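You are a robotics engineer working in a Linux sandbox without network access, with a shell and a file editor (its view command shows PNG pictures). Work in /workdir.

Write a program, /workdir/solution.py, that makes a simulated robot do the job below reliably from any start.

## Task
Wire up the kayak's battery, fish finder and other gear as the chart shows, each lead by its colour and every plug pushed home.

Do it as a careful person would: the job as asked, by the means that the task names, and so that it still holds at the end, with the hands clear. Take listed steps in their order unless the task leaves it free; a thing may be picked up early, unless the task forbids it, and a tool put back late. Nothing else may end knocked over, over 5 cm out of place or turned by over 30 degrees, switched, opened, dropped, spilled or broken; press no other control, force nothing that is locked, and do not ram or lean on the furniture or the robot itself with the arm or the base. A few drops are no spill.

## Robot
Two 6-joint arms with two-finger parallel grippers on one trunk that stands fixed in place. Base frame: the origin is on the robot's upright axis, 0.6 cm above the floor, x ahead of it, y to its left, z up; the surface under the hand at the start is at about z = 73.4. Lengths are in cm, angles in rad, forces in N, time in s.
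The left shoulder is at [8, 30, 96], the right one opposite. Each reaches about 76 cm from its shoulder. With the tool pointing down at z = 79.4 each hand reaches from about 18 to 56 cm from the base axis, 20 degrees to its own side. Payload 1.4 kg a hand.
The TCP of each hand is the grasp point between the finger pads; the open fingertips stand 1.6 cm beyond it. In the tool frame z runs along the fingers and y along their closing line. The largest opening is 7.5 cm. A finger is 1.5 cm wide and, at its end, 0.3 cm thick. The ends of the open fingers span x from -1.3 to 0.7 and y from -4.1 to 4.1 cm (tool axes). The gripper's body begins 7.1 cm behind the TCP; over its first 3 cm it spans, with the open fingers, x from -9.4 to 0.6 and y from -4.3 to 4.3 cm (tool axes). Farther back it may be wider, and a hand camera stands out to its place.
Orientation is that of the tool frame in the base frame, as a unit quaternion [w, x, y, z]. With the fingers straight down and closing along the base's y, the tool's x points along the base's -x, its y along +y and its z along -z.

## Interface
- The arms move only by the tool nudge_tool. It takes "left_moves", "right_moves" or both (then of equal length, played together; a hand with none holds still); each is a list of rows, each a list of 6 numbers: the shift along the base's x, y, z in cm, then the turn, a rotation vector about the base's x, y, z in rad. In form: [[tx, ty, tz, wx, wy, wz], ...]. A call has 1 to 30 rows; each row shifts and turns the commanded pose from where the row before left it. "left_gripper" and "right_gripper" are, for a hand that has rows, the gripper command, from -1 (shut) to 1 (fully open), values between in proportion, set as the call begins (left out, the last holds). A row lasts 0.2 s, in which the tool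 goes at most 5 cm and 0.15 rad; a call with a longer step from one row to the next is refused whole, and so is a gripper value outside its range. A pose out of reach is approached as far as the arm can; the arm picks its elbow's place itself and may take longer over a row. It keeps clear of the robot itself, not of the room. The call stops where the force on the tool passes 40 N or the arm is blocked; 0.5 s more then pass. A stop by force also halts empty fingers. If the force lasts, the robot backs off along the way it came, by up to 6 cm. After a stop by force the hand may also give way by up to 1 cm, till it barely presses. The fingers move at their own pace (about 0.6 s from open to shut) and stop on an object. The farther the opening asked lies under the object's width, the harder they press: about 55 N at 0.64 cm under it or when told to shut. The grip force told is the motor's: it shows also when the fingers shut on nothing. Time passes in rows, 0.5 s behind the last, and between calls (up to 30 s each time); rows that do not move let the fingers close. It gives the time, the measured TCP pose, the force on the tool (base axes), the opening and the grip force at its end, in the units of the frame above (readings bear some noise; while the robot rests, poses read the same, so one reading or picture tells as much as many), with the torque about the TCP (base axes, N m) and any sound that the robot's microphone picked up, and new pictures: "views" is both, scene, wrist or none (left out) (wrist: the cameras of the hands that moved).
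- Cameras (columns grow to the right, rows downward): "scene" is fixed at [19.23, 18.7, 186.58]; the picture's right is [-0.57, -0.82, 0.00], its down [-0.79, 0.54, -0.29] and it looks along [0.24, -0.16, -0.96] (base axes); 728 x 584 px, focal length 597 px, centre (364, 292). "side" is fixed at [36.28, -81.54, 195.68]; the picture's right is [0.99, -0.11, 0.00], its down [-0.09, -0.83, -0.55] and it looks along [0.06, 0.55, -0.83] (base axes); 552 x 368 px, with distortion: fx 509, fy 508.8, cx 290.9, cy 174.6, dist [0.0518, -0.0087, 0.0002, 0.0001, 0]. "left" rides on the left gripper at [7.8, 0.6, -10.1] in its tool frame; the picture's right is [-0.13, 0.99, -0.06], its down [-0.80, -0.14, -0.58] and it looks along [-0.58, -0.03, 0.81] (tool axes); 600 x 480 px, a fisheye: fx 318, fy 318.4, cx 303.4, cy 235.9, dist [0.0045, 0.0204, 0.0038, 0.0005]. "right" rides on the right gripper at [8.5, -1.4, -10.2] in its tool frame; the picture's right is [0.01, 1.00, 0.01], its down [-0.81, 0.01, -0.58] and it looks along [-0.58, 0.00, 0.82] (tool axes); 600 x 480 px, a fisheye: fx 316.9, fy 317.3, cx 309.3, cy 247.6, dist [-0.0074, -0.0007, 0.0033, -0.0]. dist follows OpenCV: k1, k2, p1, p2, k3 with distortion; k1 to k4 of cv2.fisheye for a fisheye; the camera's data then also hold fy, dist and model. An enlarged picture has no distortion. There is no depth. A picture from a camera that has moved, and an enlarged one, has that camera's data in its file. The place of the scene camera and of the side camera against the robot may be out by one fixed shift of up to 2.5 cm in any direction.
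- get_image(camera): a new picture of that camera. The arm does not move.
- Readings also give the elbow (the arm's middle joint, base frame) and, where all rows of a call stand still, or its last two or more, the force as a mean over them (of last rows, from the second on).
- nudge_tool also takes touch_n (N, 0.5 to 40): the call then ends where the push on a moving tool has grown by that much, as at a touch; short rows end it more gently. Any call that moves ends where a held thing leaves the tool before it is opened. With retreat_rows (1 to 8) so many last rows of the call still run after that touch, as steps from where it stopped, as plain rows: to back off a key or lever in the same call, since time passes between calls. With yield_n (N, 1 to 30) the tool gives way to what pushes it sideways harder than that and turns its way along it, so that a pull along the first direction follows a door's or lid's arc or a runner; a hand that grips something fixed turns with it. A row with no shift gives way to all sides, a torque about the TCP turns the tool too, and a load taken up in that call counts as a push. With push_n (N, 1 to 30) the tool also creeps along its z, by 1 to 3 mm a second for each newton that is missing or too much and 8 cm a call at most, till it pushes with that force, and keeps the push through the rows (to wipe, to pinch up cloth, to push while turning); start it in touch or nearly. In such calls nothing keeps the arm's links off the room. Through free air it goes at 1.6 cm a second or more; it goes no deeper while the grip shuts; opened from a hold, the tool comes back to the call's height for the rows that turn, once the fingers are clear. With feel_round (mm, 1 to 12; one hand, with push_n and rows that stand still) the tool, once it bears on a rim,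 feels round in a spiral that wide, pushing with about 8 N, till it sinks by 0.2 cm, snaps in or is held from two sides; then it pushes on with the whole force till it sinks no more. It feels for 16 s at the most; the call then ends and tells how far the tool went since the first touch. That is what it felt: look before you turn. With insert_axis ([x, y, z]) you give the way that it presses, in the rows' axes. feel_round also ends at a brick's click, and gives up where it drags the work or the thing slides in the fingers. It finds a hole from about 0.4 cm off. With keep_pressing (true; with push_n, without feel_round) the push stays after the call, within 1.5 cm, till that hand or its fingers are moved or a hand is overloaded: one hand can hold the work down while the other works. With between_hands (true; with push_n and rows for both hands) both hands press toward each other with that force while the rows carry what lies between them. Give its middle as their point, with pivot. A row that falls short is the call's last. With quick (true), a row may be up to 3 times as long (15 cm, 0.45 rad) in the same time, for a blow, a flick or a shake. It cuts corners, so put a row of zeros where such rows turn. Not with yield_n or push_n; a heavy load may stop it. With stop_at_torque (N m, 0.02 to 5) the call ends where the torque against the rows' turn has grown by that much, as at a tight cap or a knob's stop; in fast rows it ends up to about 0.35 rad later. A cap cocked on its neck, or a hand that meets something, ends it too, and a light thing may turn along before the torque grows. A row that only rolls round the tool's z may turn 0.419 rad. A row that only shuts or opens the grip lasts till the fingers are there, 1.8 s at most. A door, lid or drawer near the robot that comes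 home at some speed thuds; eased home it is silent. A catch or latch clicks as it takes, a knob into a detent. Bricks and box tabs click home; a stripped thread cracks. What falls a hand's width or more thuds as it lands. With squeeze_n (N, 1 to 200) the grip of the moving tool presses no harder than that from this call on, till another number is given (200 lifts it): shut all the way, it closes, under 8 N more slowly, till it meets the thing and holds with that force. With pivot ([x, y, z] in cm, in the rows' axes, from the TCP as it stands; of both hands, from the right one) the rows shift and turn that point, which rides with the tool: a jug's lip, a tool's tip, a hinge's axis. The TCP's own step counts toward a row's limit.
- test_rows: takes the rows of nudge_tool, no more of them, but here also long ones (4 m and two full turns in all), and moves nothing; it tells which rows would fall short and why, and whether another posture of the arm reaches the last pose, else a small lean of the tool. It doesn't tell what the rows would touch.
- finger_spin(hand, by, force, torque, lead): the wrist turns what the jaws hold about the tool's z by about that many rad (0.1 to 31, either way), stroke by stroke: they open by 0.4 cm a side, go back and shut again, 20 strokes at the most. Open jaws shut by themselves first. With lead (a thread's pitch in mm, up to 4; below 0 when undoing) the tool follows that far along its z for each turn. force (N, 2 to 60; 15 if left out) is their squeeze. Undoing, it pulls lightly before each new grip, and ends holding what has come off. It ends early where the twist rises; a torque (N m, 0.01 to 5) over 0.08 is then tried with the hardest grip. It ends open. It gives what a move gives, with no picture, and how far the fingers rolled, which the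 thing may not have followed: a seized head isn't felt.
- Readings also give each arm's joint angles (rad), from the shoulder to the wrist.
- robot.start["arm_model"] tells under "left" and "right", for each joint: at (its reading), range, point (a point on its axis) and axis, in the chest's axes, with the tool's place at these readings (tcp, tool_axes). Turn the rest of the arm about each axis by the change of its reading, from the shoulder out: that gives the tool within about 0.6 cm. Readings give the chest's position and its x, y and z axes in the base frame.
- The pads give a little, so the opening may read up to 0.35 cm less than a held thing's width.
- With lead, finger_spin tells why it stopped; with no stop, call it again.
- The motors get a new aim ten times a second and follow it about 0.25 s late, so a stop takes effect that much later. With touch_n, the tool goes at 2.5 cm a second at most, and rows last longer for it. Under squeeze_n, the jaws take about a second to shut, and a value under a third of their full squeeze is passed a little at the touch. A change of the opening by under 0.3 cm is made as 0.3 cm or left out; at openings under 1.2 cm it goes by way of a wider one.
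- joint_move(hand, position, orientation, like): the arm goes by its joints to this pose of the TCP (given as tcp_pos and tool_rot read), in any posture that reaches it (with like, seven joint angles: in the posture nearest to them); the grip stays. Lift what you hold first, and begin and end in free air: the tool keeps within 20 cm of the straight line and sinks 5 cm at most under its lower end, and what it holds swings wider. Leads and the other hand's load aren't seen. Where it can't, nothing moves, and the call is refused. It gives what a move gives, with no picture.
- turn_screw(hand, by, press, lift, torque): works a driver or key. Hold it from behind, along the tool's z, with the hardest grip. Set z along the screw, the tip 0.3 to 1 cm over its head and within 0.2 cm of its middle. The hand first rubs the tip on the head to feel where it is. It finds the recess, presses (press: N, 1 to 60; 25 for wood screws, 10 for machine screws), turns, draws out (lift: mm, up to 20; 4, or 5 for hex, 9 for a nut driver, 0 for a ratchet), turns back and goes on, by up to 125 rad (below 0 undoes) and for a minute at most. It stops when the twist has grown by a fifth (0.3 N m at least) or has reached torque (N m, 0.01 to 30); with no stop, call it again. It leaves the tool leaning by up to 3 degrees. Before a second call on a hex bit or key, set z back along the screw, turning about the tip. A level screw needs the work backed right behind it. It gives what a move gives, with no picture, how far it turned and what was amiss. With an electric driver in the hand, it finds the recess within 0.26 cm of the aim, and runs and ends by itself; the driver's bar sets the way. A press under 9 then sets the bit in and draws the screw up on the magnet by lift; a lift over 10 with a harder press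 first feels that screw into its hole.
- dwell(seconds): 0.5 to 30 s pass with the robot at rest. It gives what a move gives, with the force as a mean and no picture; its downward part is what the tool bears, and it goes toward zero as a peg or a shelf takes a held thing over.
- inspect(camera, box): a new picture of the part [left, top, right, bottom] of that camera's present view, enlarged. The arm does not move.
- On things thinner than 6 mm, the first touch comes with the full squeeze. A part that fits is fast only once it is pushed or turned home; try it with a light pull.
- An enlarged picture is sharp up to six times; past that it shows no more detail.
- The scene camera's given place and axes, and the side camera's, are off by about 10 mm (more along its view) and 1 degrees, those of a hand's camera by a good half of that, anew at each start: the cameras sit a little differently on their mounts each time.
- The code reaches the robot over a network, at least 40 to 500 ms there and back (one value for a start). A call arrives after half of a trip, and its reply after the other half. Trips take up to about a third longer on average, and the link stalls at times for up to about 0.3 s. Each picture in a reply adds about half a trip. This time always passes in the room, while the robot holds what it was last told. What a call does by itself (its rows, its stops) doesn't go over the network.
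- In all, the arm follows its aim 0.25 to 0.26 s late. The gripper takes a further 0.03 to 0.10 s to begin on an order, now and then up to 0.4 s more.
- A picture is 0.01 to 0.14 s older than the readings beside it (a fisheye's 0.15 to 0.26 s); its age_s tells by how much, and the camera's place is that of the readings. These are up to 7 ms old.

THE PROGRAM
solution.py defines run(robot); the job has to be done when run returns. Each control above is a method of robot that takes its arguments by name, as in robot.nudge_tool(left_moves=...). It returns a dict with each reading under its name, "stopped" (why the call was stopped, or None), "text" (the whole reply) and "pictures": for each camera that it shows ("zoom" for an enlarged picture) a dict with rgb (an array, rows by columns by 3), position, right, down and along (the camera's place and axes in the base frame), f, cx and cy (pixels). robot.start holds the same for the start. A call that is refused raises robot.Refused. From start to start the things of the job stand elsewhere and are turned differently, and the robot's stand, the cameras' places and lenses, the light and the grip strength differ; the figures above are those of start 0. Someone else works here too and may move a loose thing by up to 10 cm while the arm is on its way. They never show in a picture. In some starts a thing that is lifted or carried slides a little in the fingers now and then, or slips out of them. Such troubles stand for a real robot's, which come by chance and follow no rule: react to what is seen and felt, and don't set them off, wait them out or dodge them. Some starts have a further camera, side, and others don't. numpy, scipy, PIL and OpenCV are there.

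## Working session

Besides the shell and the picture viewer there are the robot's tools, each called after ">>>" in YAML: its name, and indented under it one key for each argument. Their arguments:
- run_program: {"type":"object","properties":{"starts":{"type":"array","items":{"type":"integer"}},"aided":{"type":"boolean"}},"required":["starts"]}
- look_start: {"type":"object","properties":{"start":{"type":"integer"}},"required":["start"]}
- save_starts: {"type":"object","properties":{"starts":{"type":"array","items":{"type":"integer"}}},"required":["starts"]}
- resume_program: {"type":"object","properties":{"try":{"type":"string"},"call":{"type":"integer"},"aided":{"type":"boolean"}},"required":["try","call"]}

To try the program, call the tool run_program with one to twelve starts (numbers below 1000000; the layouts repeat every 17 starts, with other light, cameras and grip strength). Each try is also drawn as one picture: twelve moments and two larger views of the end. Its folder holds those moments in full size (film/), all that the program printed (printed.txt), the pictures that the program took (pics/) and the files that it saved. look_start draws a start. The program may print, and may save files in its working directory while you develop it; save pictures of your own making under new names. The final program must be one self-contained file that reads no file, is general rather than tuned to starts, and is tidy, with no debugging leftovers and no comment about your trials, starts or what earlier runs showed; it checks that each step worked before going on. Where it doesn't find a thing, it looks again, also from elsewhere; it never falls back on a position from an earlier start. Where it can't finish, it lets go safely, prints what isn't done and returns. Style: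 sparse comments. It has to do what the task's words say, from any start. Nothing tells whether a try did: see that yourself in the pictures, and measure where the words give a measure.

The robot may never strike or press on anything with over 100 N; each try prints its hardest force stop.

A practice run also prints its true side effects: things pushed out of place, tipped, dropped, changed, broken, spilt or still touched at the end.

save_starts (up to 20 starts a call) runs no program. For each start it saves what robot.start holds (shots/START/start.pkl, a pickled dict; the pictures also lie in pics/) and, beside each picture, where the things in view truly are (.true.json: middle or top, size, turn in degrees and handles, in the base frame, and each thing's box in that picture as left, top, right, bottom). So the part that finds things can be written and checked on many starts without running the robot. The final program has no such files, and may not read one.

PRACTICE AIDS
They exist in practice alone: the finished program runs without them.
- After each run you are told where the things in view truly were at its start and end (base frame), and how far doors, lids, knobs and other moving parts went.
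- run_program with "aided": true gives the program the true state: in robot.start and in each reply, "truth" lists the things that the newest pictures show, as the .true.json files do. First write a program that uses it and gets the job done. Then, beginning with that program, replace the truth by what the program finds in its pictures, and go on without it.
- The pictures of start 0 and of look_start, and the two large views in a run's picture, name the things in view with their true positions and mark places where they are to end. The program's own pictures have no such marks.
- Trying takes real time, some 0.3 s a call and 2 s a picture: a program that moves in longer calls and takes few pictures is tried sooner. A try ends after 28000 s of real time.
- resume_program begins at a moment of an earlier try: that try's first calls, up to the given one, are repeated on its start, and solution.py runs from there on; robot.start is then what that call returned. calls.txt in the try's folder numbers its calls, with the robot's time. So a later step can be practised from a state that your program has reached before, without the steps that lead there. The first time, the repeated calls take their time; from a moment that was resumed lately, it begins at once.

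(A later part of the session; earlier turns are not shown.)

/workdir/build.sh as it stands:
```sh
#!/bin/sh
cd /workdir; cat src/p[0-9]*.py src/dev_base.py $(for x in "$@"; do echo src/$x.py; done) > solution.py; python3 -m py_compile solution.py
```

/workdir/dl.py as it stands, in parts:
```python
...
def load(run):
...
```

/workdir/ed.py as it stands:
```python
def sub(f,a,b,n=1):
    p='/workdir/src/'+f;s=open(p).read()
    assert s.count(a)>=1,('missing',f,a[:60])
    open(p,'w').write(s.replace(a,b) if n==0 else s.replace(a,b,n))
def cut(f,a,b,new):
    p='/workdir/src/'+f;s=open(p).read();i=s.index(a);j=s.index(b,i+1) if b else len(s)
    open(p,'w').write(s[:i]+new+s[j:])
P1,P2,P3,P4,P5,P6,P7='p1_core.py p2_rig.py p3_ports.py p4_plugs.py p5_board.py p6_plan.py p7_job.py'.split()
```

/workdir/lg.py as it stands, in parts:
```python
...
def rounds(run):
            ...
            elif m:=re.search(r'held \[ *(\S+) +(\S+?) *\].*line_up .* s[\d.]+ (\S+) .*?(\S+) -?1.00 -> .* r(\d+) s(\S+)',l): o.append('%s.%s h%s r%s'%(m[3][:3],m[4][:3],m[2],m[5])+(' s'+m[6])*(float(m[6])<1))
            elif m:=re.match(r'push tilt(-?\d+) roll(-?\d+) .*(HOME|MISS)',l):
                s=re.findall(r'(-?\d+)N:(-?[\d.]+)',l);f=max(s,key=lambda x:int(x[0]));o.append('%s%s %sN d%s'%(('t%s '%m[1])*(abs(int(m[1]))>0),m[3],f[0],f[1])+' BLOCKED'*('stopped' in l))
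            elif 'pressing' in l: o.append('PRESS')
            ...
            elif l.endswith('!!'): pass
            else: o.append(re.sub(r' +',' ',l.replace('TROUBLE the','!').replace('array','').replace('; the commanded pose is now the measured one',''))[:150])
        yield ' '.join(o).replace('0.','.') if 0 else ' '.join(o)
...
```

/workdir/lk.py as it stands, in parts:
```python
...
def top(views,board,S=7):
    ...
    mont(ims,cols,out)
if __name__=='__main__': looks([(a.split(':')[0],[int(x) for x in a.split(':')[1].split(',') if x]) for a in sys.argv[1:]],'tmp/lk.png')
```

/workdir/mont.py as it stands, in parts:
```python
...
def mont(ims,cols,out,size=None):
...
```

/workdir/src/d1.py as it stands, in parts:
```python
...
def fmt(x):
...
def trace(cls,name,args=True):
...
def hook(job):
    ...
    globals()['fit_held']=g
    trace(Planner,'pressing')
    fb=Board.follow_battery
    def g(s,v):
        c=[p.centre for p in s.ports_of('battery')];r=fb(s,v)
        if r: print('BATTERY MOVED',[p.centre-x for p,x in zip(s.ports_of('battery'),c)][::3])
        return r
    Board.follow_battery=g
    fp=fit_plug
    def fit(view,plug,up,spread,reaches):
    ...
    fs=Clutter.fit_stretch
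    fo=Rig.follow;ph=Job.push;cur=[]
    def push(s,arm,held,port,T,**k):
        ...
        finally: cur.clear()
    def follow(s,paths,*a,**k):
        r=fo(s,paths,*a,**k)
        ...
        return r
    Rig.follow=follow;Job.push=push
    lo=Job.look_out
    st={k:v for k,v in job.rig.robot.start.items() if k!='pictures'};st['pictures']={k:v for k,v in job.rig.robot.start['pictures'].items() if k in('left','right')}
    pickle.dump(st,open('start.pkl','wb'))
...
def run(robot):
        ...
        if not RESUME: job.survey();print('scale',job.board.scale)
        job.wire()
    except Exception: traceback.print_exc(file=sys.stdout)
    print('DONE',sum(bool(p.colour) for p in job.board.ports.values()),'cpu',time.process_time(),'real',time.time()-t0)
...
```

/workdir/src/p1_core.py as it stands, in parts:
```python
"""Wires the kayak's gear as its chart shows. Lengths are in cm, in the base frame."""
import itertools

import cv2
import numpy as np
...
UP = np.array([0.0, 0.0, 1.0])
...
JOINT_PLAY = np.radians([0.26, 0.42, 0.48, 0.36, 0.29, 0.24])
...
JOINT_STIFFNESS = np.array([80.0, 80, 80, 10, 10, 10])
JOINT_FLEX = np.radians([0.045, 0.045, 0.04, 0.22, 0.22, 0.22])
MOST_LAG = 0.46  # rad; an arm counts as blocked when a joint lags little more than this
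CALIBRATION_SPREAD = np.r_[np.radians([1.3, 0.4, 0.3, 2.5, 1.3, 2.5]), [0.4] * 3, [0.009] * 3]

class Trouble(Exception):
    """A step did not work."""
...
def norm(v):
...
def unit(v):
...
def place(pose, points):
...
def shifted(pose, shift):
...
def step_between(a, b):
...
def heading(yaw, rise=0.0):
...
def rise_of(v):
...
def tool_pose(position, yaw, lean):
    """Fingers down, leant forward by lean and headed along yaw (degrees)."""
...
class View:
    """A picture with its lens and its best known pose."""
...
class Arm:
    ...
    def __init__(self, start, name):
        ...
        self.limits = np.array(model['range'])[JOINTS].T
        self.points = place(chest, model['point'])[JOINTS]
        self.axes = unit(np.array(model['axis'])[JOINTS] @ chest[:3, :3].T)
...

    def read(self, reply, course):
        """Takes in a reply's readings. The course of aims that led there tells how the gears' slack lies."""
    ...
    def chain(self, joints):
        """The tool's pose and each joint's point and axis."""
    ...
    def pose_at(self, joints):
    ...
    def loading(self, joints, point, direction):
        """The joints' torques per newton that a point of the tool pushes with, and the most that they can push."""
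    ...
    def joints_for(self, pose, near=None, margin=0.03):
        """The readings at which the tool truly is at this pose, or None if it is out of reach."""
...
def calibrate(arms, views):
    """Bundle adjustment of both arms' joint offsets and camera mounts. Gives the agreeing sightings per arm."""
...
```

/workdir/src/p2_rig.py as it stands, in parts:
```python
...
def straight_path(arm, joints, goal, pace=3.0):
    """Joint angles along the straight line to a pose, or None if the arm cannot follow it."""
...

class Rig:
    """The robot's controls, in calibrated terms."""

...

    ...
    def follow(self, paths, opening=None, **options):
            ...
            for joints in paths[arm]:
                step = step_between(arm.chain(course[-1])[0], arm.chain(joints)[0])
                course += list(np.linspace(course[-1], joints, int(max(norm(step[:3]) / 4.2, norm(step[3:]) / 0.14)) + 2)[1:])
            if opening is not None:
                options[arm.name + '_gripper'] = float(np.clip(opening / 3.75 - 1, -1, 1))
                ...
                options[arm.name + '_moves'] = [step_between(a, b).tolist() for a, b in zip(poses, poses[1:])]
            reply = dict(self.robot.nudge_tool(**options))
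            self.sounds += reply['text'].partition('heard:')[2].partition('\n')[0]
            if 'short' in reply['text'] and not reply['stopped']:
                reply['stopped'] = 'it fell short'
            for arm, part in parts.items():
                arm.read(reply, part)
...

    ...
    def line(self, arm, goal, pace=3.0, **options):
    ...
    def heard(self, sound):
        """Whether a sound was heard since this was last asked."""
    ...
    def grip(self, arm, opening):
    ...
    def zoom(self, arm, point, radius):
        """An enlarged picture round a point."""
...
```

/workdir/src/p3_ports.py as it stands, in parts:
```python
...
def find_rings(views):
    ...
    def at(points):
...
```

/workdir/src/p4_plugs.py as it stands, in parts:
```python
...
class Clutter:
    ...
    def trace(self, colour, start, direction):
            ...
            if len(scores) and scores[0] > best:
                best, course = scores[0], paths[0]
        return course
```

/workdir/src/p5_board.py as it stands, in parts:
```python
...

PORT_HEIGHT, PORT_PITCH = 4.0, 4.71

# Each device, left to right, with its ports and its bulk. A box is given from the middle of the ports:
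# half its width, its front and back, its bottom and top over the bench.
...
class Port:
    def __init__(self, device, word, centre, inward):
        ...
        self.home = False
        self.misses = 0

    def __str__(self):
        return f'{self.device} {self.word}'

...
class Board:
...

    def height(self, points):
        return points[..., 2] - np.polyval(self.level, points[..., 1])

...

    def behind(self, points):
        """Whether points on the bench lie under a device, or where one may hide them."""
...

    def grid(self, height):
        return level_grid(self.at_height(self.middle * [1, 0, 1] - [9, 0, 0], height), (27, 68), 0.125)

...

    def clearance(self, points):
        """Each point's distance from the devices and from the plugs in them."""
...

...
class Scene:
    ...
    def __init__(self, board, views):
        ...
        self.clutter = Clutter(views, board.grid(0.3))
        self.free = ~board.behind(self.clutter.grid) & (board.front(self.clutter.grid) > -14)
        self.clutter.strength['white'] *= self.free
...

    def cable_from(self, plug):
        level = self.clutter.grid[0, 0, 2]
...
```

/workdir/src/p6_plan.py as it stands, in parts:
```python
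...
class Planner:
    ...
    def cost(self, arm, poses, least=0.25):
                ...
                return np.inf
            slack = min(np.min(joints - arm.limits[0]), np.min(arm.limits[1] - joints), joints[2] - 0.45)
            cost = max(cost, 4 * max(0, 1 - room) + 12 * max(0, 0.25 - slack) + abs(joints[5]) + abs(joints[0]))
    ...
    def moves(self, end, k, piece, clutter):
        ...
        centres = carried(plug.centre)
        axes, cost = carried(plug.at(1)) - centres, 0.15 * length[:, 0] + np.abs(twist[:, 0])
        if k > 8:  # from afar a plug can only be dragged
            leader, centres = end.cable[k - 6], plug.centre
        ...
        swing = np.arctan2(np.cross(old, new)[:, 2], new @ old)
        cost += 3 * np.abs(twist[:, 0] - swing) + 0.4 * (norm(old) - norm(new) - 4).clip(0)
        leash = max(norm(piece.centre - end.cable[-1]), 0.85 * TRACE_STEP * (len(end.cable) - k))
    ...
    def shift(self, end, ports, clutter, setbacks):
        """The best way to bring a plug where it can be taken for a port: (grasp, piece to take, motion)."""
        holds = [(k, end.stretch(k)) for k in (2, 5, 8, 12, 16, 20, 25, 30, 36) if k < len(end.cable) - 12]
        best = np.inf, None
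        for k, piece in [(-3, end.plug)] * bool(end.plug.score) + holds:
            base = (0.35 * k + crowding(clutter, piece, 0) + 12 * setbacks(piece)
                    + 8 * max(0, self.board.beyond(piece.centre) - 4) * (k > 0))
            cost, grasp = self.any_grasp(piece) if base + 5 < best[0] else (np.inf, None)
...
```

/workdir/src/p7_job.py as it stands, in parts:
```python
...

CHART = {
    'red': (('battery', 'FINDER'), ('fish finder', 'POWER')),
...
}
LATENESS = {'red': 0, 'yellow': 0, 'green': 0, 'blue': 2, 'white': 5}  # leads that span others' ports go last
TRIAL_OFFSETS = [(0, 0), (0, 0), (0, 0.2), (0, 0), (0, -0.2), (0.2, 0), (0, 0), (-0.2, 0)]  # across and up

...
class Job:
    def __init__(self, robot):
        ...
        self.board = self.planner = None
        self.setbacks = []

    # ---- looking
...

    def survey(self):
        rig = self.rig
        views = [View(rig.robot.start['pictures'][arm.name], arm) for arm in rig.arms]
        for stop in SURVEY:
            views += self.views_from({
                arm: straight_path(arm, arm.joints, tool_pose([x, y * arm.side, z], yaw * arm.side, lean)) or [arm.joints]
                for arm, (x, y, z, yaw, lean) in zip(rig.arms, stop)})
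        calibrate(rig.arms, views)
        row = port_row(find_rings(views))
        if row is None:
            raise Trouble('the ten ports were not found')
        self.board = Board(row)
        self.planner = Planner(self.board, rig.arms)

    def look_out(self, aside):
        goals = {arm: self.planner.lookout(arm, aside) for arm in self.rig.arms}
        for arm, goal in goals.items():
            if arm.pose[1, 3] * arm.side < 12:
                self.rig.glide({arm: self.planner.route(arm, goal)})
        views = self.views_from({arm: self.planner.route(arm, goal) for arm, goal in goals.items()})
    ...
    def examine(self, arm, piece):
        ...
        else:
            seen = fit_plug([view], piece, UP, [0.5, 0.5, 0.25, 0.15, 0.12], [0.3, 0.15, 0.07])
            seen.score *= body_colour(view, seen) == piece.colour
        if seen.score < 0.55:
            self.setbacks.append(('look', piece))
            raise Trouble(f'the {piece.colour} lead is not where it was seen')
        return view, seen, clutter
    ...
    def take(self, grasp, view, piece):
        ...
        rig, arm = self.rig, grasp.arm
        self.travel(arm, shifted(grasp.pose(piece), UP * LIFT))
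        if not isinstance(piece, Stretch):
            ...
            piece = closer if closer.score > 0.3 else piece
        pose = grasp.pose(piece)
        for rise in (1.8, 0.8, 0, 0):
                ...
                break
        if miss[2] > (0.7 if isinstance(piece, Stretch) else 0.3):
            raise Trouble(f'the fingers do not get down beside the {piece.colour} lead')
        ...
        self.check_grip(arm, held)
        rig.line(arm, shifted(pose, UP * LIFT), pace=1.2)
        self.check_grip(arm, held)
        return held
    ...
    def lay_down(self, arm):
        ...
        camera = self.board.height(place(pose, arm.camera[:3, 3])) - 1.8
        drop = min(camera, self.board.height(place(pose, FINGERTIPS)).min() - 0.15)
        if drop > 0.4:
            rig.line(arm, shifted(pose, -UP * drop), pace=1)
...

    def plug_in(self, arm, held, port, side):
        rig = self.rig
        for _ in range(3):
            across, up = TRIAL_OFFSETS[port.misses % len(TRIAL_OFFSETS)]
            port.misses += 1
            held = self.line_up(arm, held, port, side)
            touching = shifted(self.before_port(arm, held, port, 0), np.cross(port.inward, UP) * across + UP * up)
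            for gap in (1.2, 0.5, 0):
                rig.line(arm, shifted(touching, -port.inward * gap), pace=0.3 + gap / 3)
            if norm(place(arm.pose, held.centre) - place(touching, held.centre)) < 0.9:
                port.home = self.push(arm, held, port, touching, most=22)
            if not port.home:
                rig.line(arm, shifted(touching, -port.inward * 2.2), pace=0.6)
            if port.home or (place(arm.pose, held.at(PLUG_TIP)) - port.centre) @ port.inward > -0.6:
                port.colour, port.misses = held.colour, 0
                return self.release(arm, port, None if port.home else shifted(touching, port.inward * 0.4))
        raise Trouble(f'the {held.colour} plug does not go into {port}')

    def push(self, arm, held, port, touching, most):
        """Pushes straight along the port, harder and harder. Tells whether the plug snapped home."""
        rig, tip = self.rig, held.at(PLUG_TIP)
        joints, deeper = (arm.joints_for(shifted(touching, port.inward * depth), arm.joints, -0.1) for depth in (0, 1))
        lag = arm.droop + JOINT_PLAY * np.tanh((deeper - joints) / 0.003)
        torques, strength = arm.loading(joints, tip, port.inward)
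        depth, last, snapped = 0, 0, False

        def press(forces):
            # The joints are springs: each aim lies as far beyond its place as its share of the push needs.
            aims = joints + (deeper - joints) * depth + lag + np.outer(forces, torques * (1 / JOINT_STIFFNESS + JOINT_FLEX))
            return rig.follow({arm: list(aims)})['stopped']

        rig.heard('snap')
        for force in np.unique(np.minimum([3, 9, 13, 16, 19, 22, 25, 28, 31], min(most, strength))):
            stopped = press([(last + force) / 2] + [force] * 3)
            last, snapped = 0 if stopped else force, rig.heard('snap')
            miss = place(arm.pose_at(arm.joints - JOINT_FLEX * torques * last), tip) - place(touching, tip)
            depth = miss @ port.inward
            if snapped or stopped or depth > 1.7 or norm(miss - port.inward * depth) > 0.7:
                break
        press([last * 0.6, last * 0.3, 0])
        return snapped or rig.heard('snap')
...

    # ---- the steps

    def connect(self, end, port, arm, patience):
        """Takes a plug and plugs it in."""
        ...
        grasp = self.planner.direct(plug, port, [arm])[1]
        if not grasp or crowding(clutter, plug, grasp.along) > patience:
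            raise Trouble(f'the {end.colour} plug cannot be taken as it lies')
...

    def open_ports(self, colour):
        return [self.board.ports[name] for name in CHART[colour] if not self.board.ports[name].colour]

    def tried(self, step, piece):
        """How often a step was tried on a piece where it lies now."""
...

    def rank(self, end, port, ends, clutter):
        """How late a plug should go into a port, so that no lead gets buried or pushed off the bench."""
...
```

```bash
cd /workdir && rm -rf src_021 && cp -r src src_021 && cat > tmp/e.py <<'E'
from ed import *
sub(P1,"""        self.points = place(chest""","""        self.limits[0, 2] = LEAST_ELBOW
        self.points = place(chest""")
sub(P1,"CALIBRATION_SPREAD =","LEAST_ELBOW = 0.5  # rad; a straighter elbow may fold the wrong way\nCALIBRATION_SPREAD =")
sub(P6,"np.min(arm.limits[1] - joints), joints[2] - 0.45)","np.min(arm.limits[1] - joints))")
sub(P2,'''class Rig:''','''def rows_between(arm, joints, goal):
    """Joint angles up to a goal, each within one row's step of the last."""
    step = step_between(arm.chain(joints)[0], arm.chain(goal)[0])
    if norm(step[:3]) < 4.8 and norm(step[3:]) < 0.145:
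        return [goal]
    middle = (joints + goal) / 2
    return rows_between(arm, joints, middle) + rows_between(arm, middle, goal)


class Rig:''')
cut(P2,"                step = step_between(arm.chain(course[-1])","            if opening is not None","                course += rows_between(arm, course[-1], joints.clip(*arm.limits))\n")
sub(P2,"""            reply = dict(self.robot.nudge_tool(**options))
""","""            try:
                reply = dict(self.robot.nudge_tool(**options))
            except self.robot.Refused as refusal:
                raise Trouble(f'a move was refused: {refusal}')
""")

# ---- clutter
sub(P4,"""                best, course = scores[0], paths[0]
        return course
""","""                best, course = scores[0], paths[0]
        return course

    def longest(self, colour, where):
        \"\"\"The longest course of a cable that shows on a part of the grid.\"\"\"
        points = self.grid[self.mask([colour]) & where]
        course = max((self.trace(colour, point, heading(yaw)) for point in points[::len(points) // 8 + 1]
                      for yaw in range(0, 180, 45)), key=len, default=points)
        return self.trace(colour, course[-1], course[-4] - course[-1]) if len(course) > 4 else course
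""")

# ---- board
s=open('src/'+P7).read();chart=s[s.index('CHART = {'):s.index('LATENESS')]
sub(P7,chart,'')
sub(P5,"PORT_HEIGHT, PORT_PITCH = 4.0, 4.71\n",chart+"PORT_HEIGHT, PORT_PITCH = 4.0, 4.71\nSPARE_CABLE = 19  # by about this much a lead is longer than the way between its ports\n")
sub(P5,"        self.misses = 0\n","        self.misses = 0\n        self.presses = 0  # that its plug is still to get\n        self.doubts = 0  # how often pictures disagreed with what the hands found\n")
sub(P5,"""    def height(self, points):""","""    def ports_for(self, colour):
        return [self.ports[name] for name in CHART[colour]]

    def loop(self, colour):
        \"\"\"The rough course of a lead once both its plugs are in.\"\"\"
        a, b = self.ports_for(colour)
        part = np.linspace(0, 1, 40)[:, None]
        ends = [port.centre - port.inward * 22 * out for port, out in ((a, 0), (a, 1), (b, 1), (b, 0))]
        return sum(weight * part ** k * (1 - part) ** (3 - k) * end for k, (weight, end) in enumerate(zip((1, 3, 3, 1), ends)))

    def height(self, points):""")
sub(P5,"""    def clearance(self, points):""","""    def loose_plugs(self, view, colour, grid):
        \"\"\"The plugs of a colour that a view shows lying on a level grid.\"\"\"
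        seats = [self.seated_plug(port, colour).at(-0.5) for port in self.ports_for(colour) if port.colour]
        return [plug for plug in spot_plugs(view, colour, grid, self.open_bench(grid), self.scale)
                if all(norm(np.cross(seat - view.origin, unit(plug.centre - view.origin))) > 2 for seat in seats)]

    def clearance(self, points):""")
cut(P5,"    def behind(self","    def grid(self",'''    def open_bench(self, points):
        """Whether points on the bench lie where no device covers or hides them."""
        hidden = self.front(points) < -14
        for device, (_, boxes) in DEVICES.items():
            aside, depth = across_and_into(self.ports_of(device), points)
            hidden |= (depth > -0.3) & (aside < boxes[1][0] * self.scale + 0.3 + 0.4 * depth)
        return ~hidden

''')
cut(P5,"        self.free = ~board.behind","    def cable_from",'''        self.free = board.open_bench(self.clutter.grid)
        self.clutter.strength['white'] *= self.free

    def loose_ends(self, colour):
        board, clutter, grid = self.board, self.clutter, self.board.grid(0.7 * self.board.scale)
        seated = [board.seated_plug(port, colour) for port in board.ports_for(colour) if port.colour]
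        plugs = [plug for view in self.views for plug in board.loose_plugs(view, colour, grid)]
        ends = []
        for plug in sorted(plugs, key=lambda plug: -plug.score):
            if len(ends + seated) < 2 and all(norm(plug.centre - end.plug.centre) > 4.5 for end in ends):
                cable = clutter.trace(colour, plug.at(PLUG_TAIL) - UP * 0.45, -plug.axis)
                if len(cable) > 14 and (plug.score > 0.65 or len(clutter.trace(colour, plug.at(1), plug.axis)) < 9):
                    ends.append(End(plug, cable))
        if len(ends + seated) == 2:
            return ends
        cable = ends[0].cable if ends else self.cable_from(seated[0]) if seated else clutter.longest(colour, self.free)
        return ends + [self.far_end(colour, course) for course in (cable, cable[::-1])[:2 - len(ends + seated)]
                       if len(course) > 16]

    def far_end(self, colour, cable):
        """A guess at the end that a cable leads to. What hangs over the bench's edge is thought of as lying level."""
        board = self.board
        over = np.flatnonzero(board.beyond(cable[12:]) > 4.5)
        if len(over) or board.beyond(cable[-1]) > 3:
            cable = cable[:13 + over[0]] if len(over) else cable
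            a, b = board.ports_for(colour)
            hidden = max(4, norm(a.centre - b.centre) + SPARE_CABLE - 3 - TRACE_STEP * len(cable))
            cable = np.r_[cable, cable[-1] + np.outer(np.arange(TRACE_STEP, hidden, TRACE_STEP), unit(cable[-1] - cable[-7]))]
        return End(Plug(colour, cable[-2] + UP * 0.45, cable[-2] - cable[-7], board.scale), cable[-5::-1])

''')

# ---- planning
sub(P6,"""        axes, cost = carried(plug.at(1)) - centres, 0.15 * length[:, 0] + np.abs(twist[:, 0])
""","""        axes = carried(plug.at(1)) - centres
        doubt = np.clip(k - 2, 0, 15) / 10  # the farther from the plug, the less it does as the hand does
        cost = ((0.15 + 0.2 * doubt) * length + (1 + 4 * doubt) * np.abs(twist))[:, 0]
""")
sub(P6,"0.4 * (norm(old) - norm(new) - 4).clip(0)","1.2 * (norm(old) - new @ unit(old) * 0.5 - norm(new) * 0.5 - 5).clip(0)")
sub(P6,"""        holds = [(k, end.stretch(k)) for k in (2, 5, 8, 12, 16, 20, 25, 30, 36) if k < len(end.cable) - 12]
""","""        holds = [(k, end.stretch(k)) for k in (2, 5, *range(8, len(end.cable) - 12, 4))]
""")
sub(P6,"""                    + 8 * max(0, self.board.beyond(piece.centre) - 4) * (k > 0))""","""                    + 15 * max(0, self.board.beyond(piece.centre) - (3.5 if k > 0 else 6)))""")

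# ---- job
cut(P7,"LATENESS =","TRIAL_OFFSETS","LATENESS = {'red': 0, 'yellow': 0, 'green': 0, 'blue': 4, 'white': 60}  # leads that span others' ports go last\n")
sub(P7,"        self.setbacks = []\n","        self.load = None  # the arm that carries something, what it carries, and the pose it was lifted to\n        self.setbacks = []\n")
cut(P7,"            seen = fit_plug([view], piece, UP, [0.5","        if seen.score < 0.55",'''            guesses = [piece] + self.board.loose_plugs(view, piece.colour, level_grid(piece.centre, (6, 6), 0.125))[:1]
            fits = [fit_plug([view], guess, UP, [0.5, 0.5, 0.25, 0.15, 0.12], [0.3, 0.15, 0.07]) for guess in guesses]
            for fit in fits:
                fit.score *= body_colour(view, fit) == piece.colour
            seen = max(fits, key=lambda fit: fit.score)
''')
sub(P7,"            self.setbacks.append(('look', piece))\n","")
cut(P7,"        self.travel(arm, shifted(grasp.pose(piece), UP * LIFT))","        pose = grasp.pose(piece)",'''        thin = isinstance(piece, Stretch)
        self.travel(arm, shifted(grasp.pose(piece), UP * LIFT), opening=1.5 if thin else OPENING)
        near = rig.zoom(arm, piece.centre, 4)
        if thin:
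            closer = Clutter([near], level_grid(piece.centre, (4, 4), 0.06)).fit_stretch(piece)
        else:
            closer = fit_plug([view, near], piece, UP, [0.15, 0.15, 0.3, 0.05, 0.1], [0.2, 0.1, 0.06])
        if self.planner.taking(grasp, closer) == np.inf:
            closer.axis = piece.axis
        piece = closer if closer.score > 0.3 else piece
''')
sub(P7,"(0.7 if isinstance(piece, Stretch) else 0.3)","(0.7 if thin else 0.3)")
sub(P7,"""        rig.line(arm, shifted(pose, UP * LIFT), pace=1.2)
        self.check""","""        self.load = arm, held, shifted(pose, UP * LIFT)
        rig.line(arm, shifted(pose, UP * LIFT), pace=1.2)
        self.check""")
sub(P7,".min() - 0.15)\n        if drop",".min() - 0.4)\n        self.load = None\n        if drop")
cut(P7,"    def plug_in(self","    # ---- the steps",'''    def plug_in(self, arm, held, port, side):
        for _ in range(3):
            across, up = TRIAL_OFFSETS[port.misses % len(TRIAL_OFFSETS)]
            port.misses += 1
            held = self.line_up(arm, held, port, side)
            aim = shifted(self.before_port(arm, held, port, -0.15), np.cross(port.inward, UP) * across + UP * (up - 0.03))
            thrust = Thrust(self.rig, arm, aim, held.at(PLUG_TIP), port.inward)
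            self.listen()
            entered = thrust.touch() and thrust.drive(22) > 0.1
            port.home = self.rig.heard('snap')
            if port.home or entered or not thrust.withdraw():
                port.colour, port.misses, port.presses = held.colour, 0, 4
                return self.release(arm, port)
        raise Trouble(f'the {held.colour} plug does not go into {port}')

    def release(self, arm, port):
        """Lets the arm go slack, and lets go of a plug in its port."""
        self.load = None
        self.rig.follow({arm: [arm.joints + arm.droop]})
        self.rig.grip(arm, OPENING)
        if self.rig.heard('snap') or port.home:
            port.home, port.presses = True, 0
        self.rig.line(arm, shifted(arm.pose, UP * 3 - port.inward * 1.5), pace=0.8)

    def press_home(self, port):
        """Takes a plug that sits in its port with a lower hand, which can push harder, and pushes it home."""
        rig = self.rig
        port.presses -= 1
        arm, held, roll = self.planner.pressing(port)
        pose = pose_holding(held, self.board.seated_plug(port, port.colour, 0.1 if port.home else 0.4), roll)
        self.travel(arm, shifted(pose, UP * 3 - port.inward), opening=OPENING)
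        for rise in (1.6, 0.6, 0):
            rig.line(arm, shifted(pose, UP * rise), pace=0.8)
        self.listen()
        rig.grip(arm, 0)
        if arm.opening < 0.8:
            port.colour, port.home, port.presses = None, False, 0
        else:
            Thrust(rig, arm, pose, held.at(PLUG_TIP), port.inward).drive(HARDEST_PUSH)
        self.release(arm, port)

    def listen(self):
        """A snap that no push made may be a plug coming out: then all are to be pressed again."""
        if self.rig.heard('snap'):
            for port in self.board.ports.values():
                port.presses = max(port.presses, bool(port.colour))

    def let_go(self):
        """Puts back what a hand carries, opens the fingers and raises the hands off the bench."""
        if self.load:
            arm, held, pose = self.load
            with suppress(Trouble):
                if arm.opening > 0.08:
                    with suppress(Trouble):
                        self.travel(arm, pose, held)
                    self.lay_down(arm)
            self.load = None
        for arm in self.rig.arms:
            with suppress(Trouble):
                if arm.opening < OPENING - 0.25:
                    self.rig.grip(arm, OPENING)
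                if self.board.height(arm.pose[:3, 3]) < 6:
                    self.rig.line(arm, shifted(arm.pose, UP * 4))

''')
open('src/'+P2,'a').write('''

class Thrust:
    """A straight push with a point of the tool, from a pose at which that point about touches."""

    def __init__(self, rig, arm, pose, point, direction):
        self.rig, self.arm, self.pose, self.point, self.direction = rig, arm, pose, point, direction
        self.joints, deeper = (arm.joints_for(shifted(pose, direction * depth), arm.joints, -0.1) for depth in (0, 1))
        if self.joints is None or deeper is None:
            raise Trouble('a push is out of reach')
        self.advance = deeper - self.joints
        self.torques, self.strength = arm.loading(self.joints, point, direction)
        self.force = self.depth = 0

    def miss(self):
        """Where the point is, from where it is at the pose."""
        pose = self.arm.pose_at(self.arm.joints - JOINT_FLEX * self.torques * self.force)
        return place(pose, self.point) - place(self.pose, self.point)

    def move(self, depth, pace):
        self.force, self.depth = 0, depth
        self.rig.line(self.arm, shifted(self.pose, self.direction * depth), pace)

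    def press(self, forces):
        """The joints are springs: each aim lies as far beyond its place as its share of the push needs."""
        rest = self.joints + self.advance * self.depth + self.arm.droop + JOINT_PLAY * np.tanh(self.advance / 0.003)
        aims = rest + np.outer(forces, self.torques * (1 / JOINT_STIFFNESS + JOINT_FLEX))
        self.force = 0 if self.rig.follow({self.arm: list(aims)})['stopped'] else forces[-1]
        self.depth = self.miss() @ self.direction

    def touch(self):
        """Brings the point to bear lightly. A gap that a push closes makes it rise, so it then starts from nearer."""
        contact = 0
        self.move(-1.3, 0.7)
        for _ in range(3):
            self.move(contact - 0.6, 0.45)
            self.move(contact, 0.3)
            if norm(self.miss()) > 1.1:
                return False
            self.press([1.5, 3, 3, 3])
            contact = self.depth
            if abs(self.miss()[2]) < 0.14:
                break
        return True

    def drive(self, most):
        """Pushes harder and harder until something snaps, then eases off. Gives how far the point went in."""
        first = self.depth
        for force in np.unique(np.minimum([9, 13, 16, 19, 22, 25, 28, 31], min(most, self.strength))):
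            self.press([(self.force + force) / 2] + [force] * 3)
            astray = norm(self.miss() - self.direction * self.depth) > 0.8 or self.depth > first + 1.6
            if astray or not self.force or 'snap' in self.rig.sounds:
                break
        gain = 0 if astray else self.depth - first
        self.press([self.force * 0.6, self.force * 0.3, 0])
        return gain

    def withdraw(self):
        """Draws back and tells whether the point came along. If it is held fast, the arm relaxes again."""
        depth = self.depth
        self.move(depth - 1.5, 0.5)
        free = self.miss() @ self.direction < depth - 0.6
        self.move(-2.4 if free else depth, 0.6)
        return free
''')
cut(P7,"    def open_ports(self","    def tried",'''    def open_ports(self, colour):
        return [port for port in self.board.ports_for(colour) if not port.colour]

''')
cut(P7,"    def rank(self",None,'''    def lead_rank(self, colour, ends, clutter):
        """How late a lead should be wired, so that it neither buries nor drags the others."""
        others = [end for end in ends if end.colour != colour]
        cable = np.concatenate([end.cable for end in ends if end.colour == colour])
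        crossed = clutter.at(clutter.mask([end.colour for end in others]).astype(float), cable).max()
        rank = LATENESS[colour] + 0.3 * self.board.front(cable).mean() + 5 * crossed
        rank += sum(2 * max(0, 6 - norm((self.board.loop(colour) - end.plug.at(-1))[:, :2]).min())
                    for end in others if end.colour != 'white')
        steps = sum(step != 'hold' and piece.colour == colour for step, piece in self.setbacks)
        return rank - 25 * (len(self.open_ports(colour)) == 1) + 6 * max(0, steps - 4)

    def end_rank(self, end, port):
        """How little it suits to put this plug into this port next, by where the lead's other end will then lie."""
        board = self.board
        rank = 2 * port.misses - 4 * min(6, board.beyond(end.plug.centre))
        ports = self.open_ports(end.colour)
        if len(ports) == 1:
            return rank
        far, onward = end.cable[-1], unit(end.cable[-1] - end.cable[-8])
        crossed = (far - end.plug.centre) @ unit(port.centre - ports[port is ports[0]].centre)
        slack = max(0, 0.85 * TRACE_STEP * len(end.cable) - norm(far - port.centre))
        risk = board.beyond(far + (onward - 0.3 * board.inward) * slack)
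        return rank + max(0, crossed) + 0.25 * slack + 2 * risk

    def choose(self, scene):
        """The end to deal with next, its port, and a grasp if it can be plugged in as it lies."""
        ends = [end for colour in CHART if self.open_ports(colour) for end in scene.loose_ends(colour)]
        if not ends:
            raise Trouble('no loose lead is seen')
        colour = min((end.colour for end in ends), key=lambda colour: self.lead_rank(colour, ends, scene.clutter))
        choices = []
        for end, port in itertools.product([end for end in ends if end.colour == colour], self.open_ports(colour)):
            rank = self.end_rank(end, port) + 5 * (not end.plug.score)
            choices.append((rank + 22 + 7 * self.tried('shift', end.plug), end, port, None))
            if end.plug.score or not self.board.beyond(end.plug.centre):
                effort, grasp = self.planner.direct(end.plug, port, self.rig.arms)
                effort += 2 * crowding(scene.clutter, end.plug, -0.6) + 36 * self.tried('connect', end.plug)
                choices.append((rank + effort / 2, end, port, grasp))
        return min(choices, key=lambda choice: choice[0])[1:]

    def review(self, scene):
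        """Has the fingers check each port whose state the pictures doubt a second time."""
        for colour in CHART:
            for port in self.board.ports_for(colour):
                if (port.colour or port.misses) and scene.shows_seated(port, colour) == (not port.colour):
                    port.doubts += 1
                    if port.doubts in (2, 6, 12):
                        port.colour, port.presses = colour, 2

    def wire(self):
        ports = self.board.ports.values()
        calm = 0
        for aside in itertools.islice(itertools.cycle((22, 18, 26)), MOST_STEPS):
            try:
                self.listen()
                due = [port for port in ports if port.presses]
                calm = calm + 1 if all(port.colour for port in ports) and not due else 0
                if calm > 2:
                    return
                if due:
                    self.press_home(due[0])
                    continue
                scene = self.look_out(aside)
                self.review(scene)
                if not calm and not any(port.presses for port in ports):
                    end, port, grasp = self.choose(scene)
                    self.setbacks.append(('connect' if grasp else 'shift', end.plug))
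                    if grasp:
                        self.connect(end, port, grasp.arm)
                    else:
                        self.shift(end, port, scene.clutter)
            except Trouble as trouble:
                print(f'Looking again, as {trouble}.')
                self.let_go()
''')
sub(P7,"def connect(self, end, port, arm, patience):","def connect(self, end, port, arm):")
sub(P7,"> patience:","> 17 * (1 + self.tried('shift', end.plug)):")
sub(P7,"TRIAL_OFFSETS =","MOST_STEPS = 90\nTRIAL_OFFSETS =")
sub(P1,"import itertools\n","import itertools\nfrom contextlib import suppress\n")

# dev hooks
cut('d1.py',"    fo=Rig.follow","    def follow(",'''    fo=Rig.follow;cur=[]
    def wrap(name):
        f=getattr(Thrust,name)
        def g(s,*a):
            if name=='touch' or a==(HARDEST_PUSH,): print('push tilt0 roll%.0f'%rise_of(s.pose[:3,1]),end=' ')
            cur[:]=[s]
            try:
                r=f(s,*a)
                if name=='drive': print('HOME' if 'snap' in s.rig.sounds else 'MISS','g%.2f'%r)
                elif not r: print('NOT',name)
                return r
            finally: cur.clear()
        setattr(Thrust,name,g)
    for n in ('touch','drive','withdraw'): wrap(n)
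    pr=Thrust.press
    def press(s,f):
        pr(s,f);e=s.miss();print('%.0fN:%.2f,%.2f,%.2f'%(s.force,s.depth,e@np.cross(UP,s.direction),e[2]),end=' ')
    Thrust.press=press
''')
cut('d1.py',"        if cur:\n","        elif x:","        if cur:\n            if x: print(*x,end=' ')\n")
sub('d1.py',";Job.push=push","")
E
python3 - < tmp/e.py && ./build.sh d1 && python3 - <<'E'
s=open('/workdir/lg.py').read()
s=s.replace(r"(HOME|MISS)',l)",r"(HOME|MISS) ?(\S*)',l)").replace("m[3],f[0],f[1])+","m[3],f[0],f[1])+' '+m[4]+' x%d'%l.count(' 3N')*(l.count(' 3N')>1)+").replace("l.replace('TROUBLE the','!')","l.replace('TROUBLE the','!').replace('Looking again, as','!')")
open('/workdir/lg.py','w').write(s)
E
cat > dec.py <<'E'
# replay decisions offline on saved look-outs: dec.py run:call,call
exec(open('lk.py').read().split('if __name__')[0])
BG=dict(red=(0,0,255),white=(255,255,255),blue=(255,120,0),green=(0,255,0),yellow=(0,255,255))
def decide(run,calls,fresh=True):
  for r in load(run):
    c=[c for c in calls if 0<r[1]-c<=5]
    if r[0]!='look' or not c: continue
    D=pickle.load(open('runs/%s/S%d.pkl'%(run,c[-1]),'rb'));job=Job.__new__(Job);job.__dict__.update(D['job'])
    job.rig=types.SimpleNamespace(arms=D['arms']);job.planner.arms=D['arms']
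    for a in D['arms']: a.limits[0,2]=LEAST_ELBOW
    if fresh: job.setbacks=[]
    t=time.time();sc=Scene(job.board,r[2]);im,px=top(r[2],job.board)
    P=lambda p:tuple(int(x) for x in px(p))
    for col in CHART:
        if job.open_ports(col):
            for e in sc.loose_ends(col):
                for p in e.cable[::2]: cv2.circle(im,P(p),1,(0,0,0),-1)
                cv2.circle(im,P(e.plug.centre),13,BG[col],2 if e.plug.score else 1)
    try:
        end,port,g=job.choose(sc);txt='%s %s %s'%(end.colour,port,fmt(g))
        cv2.circle(im,P(end.plug.centre),18,(255,0,255),1)
        if not g:
            g,piece,m=job.planner.shift(end,[port],sc.clutter,lambda p:job.tried('hold',p));txt+=' SH %s %s'%(fmt(g),fmt(m))
            q=piece.moved(m);cv2.arrowedLine(im,P(piece.centre),P(q.centre),(255,0,255),2);cv2.line(im,P(q.at(-2)),P(q.at(2)),(255,255,0),2)
    except Trouble as e: txt=str(e)
    cv2.putText(im,'%s:%d %s %.0fs'%(run[-2:],c[-1],txt,time.time()-t),(5,16),0,.5,(0,255,0),1);yield im
if __name__=='__main__':
    mont([im for a in sys.argv[1:] if a[0]!='-' for im in decide(a.split(':')[0],[int(x) for x in a.split(':')[1].split(',')],'-k' not in sys.argv)],2,'tmp/lk.png')
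E
python3 dec.py 021_start40:27,419,457,612,650 021_start41:97 021_start39:463,479 021_start34:212,255,534,566 && echo ok
```

```text
ok
```

View /workdir/tmp/lk.png

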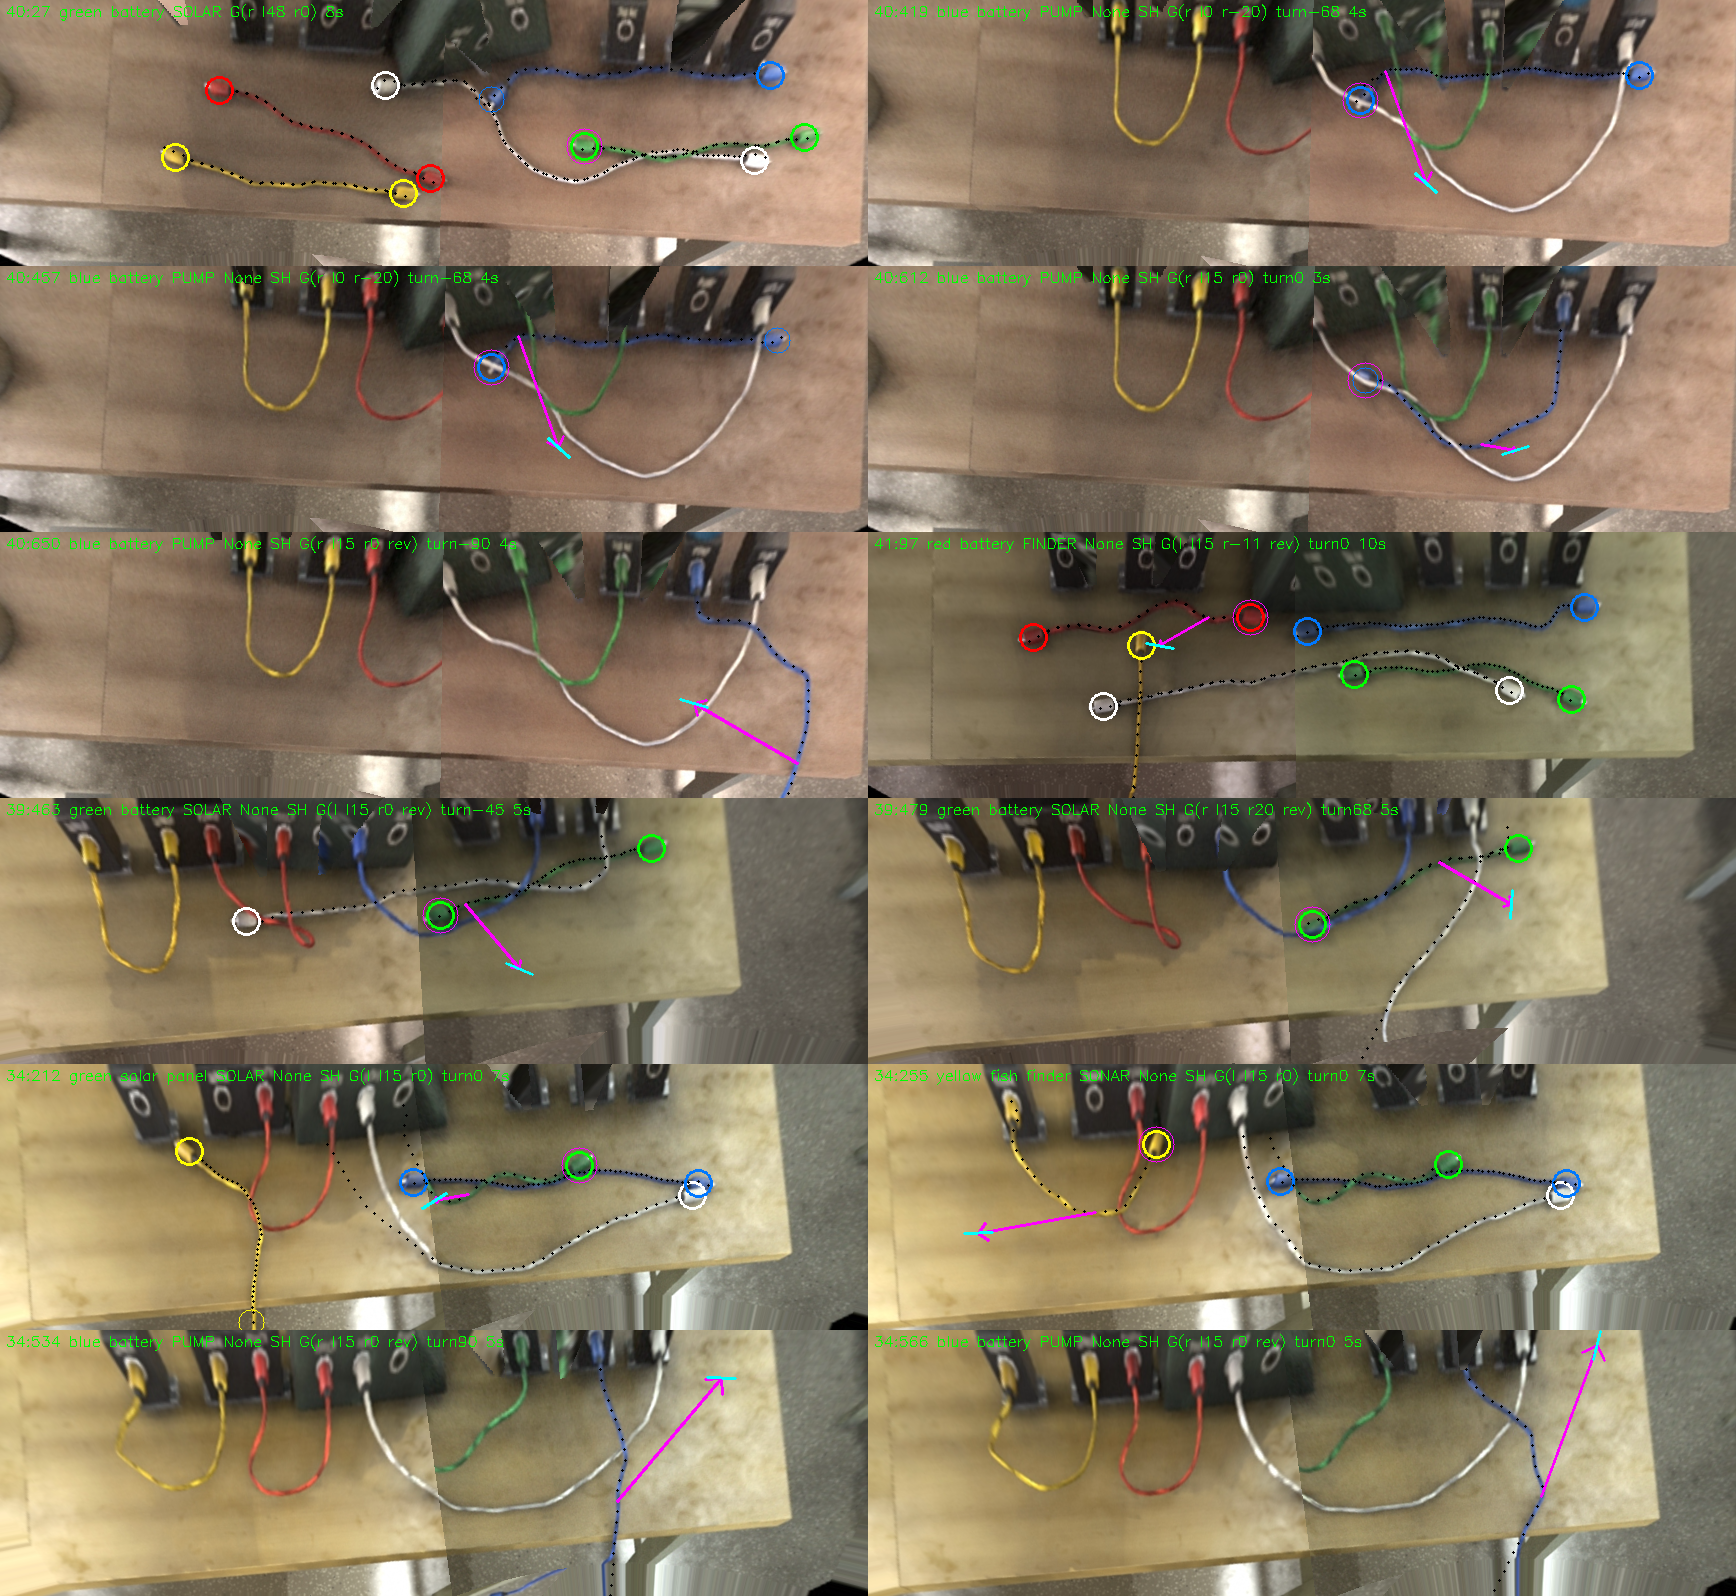

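```bash
cd /workdir && cat > tmp/e.py <<'E'
from ed import *
cut(P7,"    def survey(self):","    def look_out",'''    def survey(self):
        """Looks round to calibrate the arms and to find the ports; from other places again if need be."""
        rig = self.rig
        views = [View(rig.robot.start['pictures'][arm.name], arm) for arm in rig.arms]
        for ahead, out, up in ((0, 0, 0), (1, 4, 1), (-3, 8, 2)):
            for stop in SURVEY:
                poses = [tool_pose([x + ahead, (y + out) * arm.side, z + up], yaw * arm.side, lean)
                         for arm, (x, y, z, yaw, lean) in zip(rig.arms, stop)]
                with suppress(Trouble):
                    views += self.views_from({arm: straight_path(arm, arm.joints, pose) or [arm.joints]
                                              for arm, pose in zip(rig.arms, poses)})
            row = port_row(find_rings(views[-30:])) if min(calibrate(rig.arms, views[-30:])) > 150 else None
            if row is not None:
                self.board = Board(row)
                self.planner = Planner(self.board, rig.arms)
                return
        raise Trouble('the ten ports were not found')

''')
sub(P7,"""        return rank - 25 * (len(self.open_ports(colour)) == 1) + 6 * max(0, steps - 4)""",
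"""        urgency = 25 if len(self.open_ports(colour)) == 1 else 70 * (self.board.beyond(cable).max() > 4.5)
        return rank - urgency + 6 * max(0, steps - 4)""")
sub(P7,"so that it neither buries nor drags the others.","so that it neither buries nor drags the others, nor slides off the bench.")
open('src/'+P7,'a').write('''
    def report(self):
        undone = [f'the {colour} plug ' + (f'was not heard to snap home in {port}' if port.colour else f'is not in {port}')
                  for colour in CHART for port in self.board.ports_for(colour) if not port.home]
        print('Not done: ' + '; '.join(undone) + '.' if undone else 'All ten plugs are home.')


def run(robot):
    job = Job(robot)
    try:
        job.survey()
    except Trouble as trouble:
        print(f'Not done: nothing is wired, as {trouble}.')
        return
    job.wire()
    job.let_go()
    job.report()
''')
sub('d1.py',"        job.wire()\n","        job.wire();job.let_go();job.report()\n")
sub('d1.py',"    lo=Job.look_out\n","""    cb=calibrate
    def cal(*a):
        r=cb(*a);print('calib',r);return r
    globals()['calibrate']=cal
    lo=Job.look_out
""")
sub('d1.py',"    trace(Planner,'pressing')\n","""    trace(Planner,'pressing')
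    ss=Scene.shows_seated
    def seated(s,p,c):
        r=ss(s,p,c)
        if r==(not p.colour): print('DOUBT',p,r)
        return r
    Scene.shows_seated=seated
""")
E
python3 - < tmp/e.py && ./build.sh d1 && python3 -m pyflakes --version 2>/dev/null
```

```text
(no output)
```

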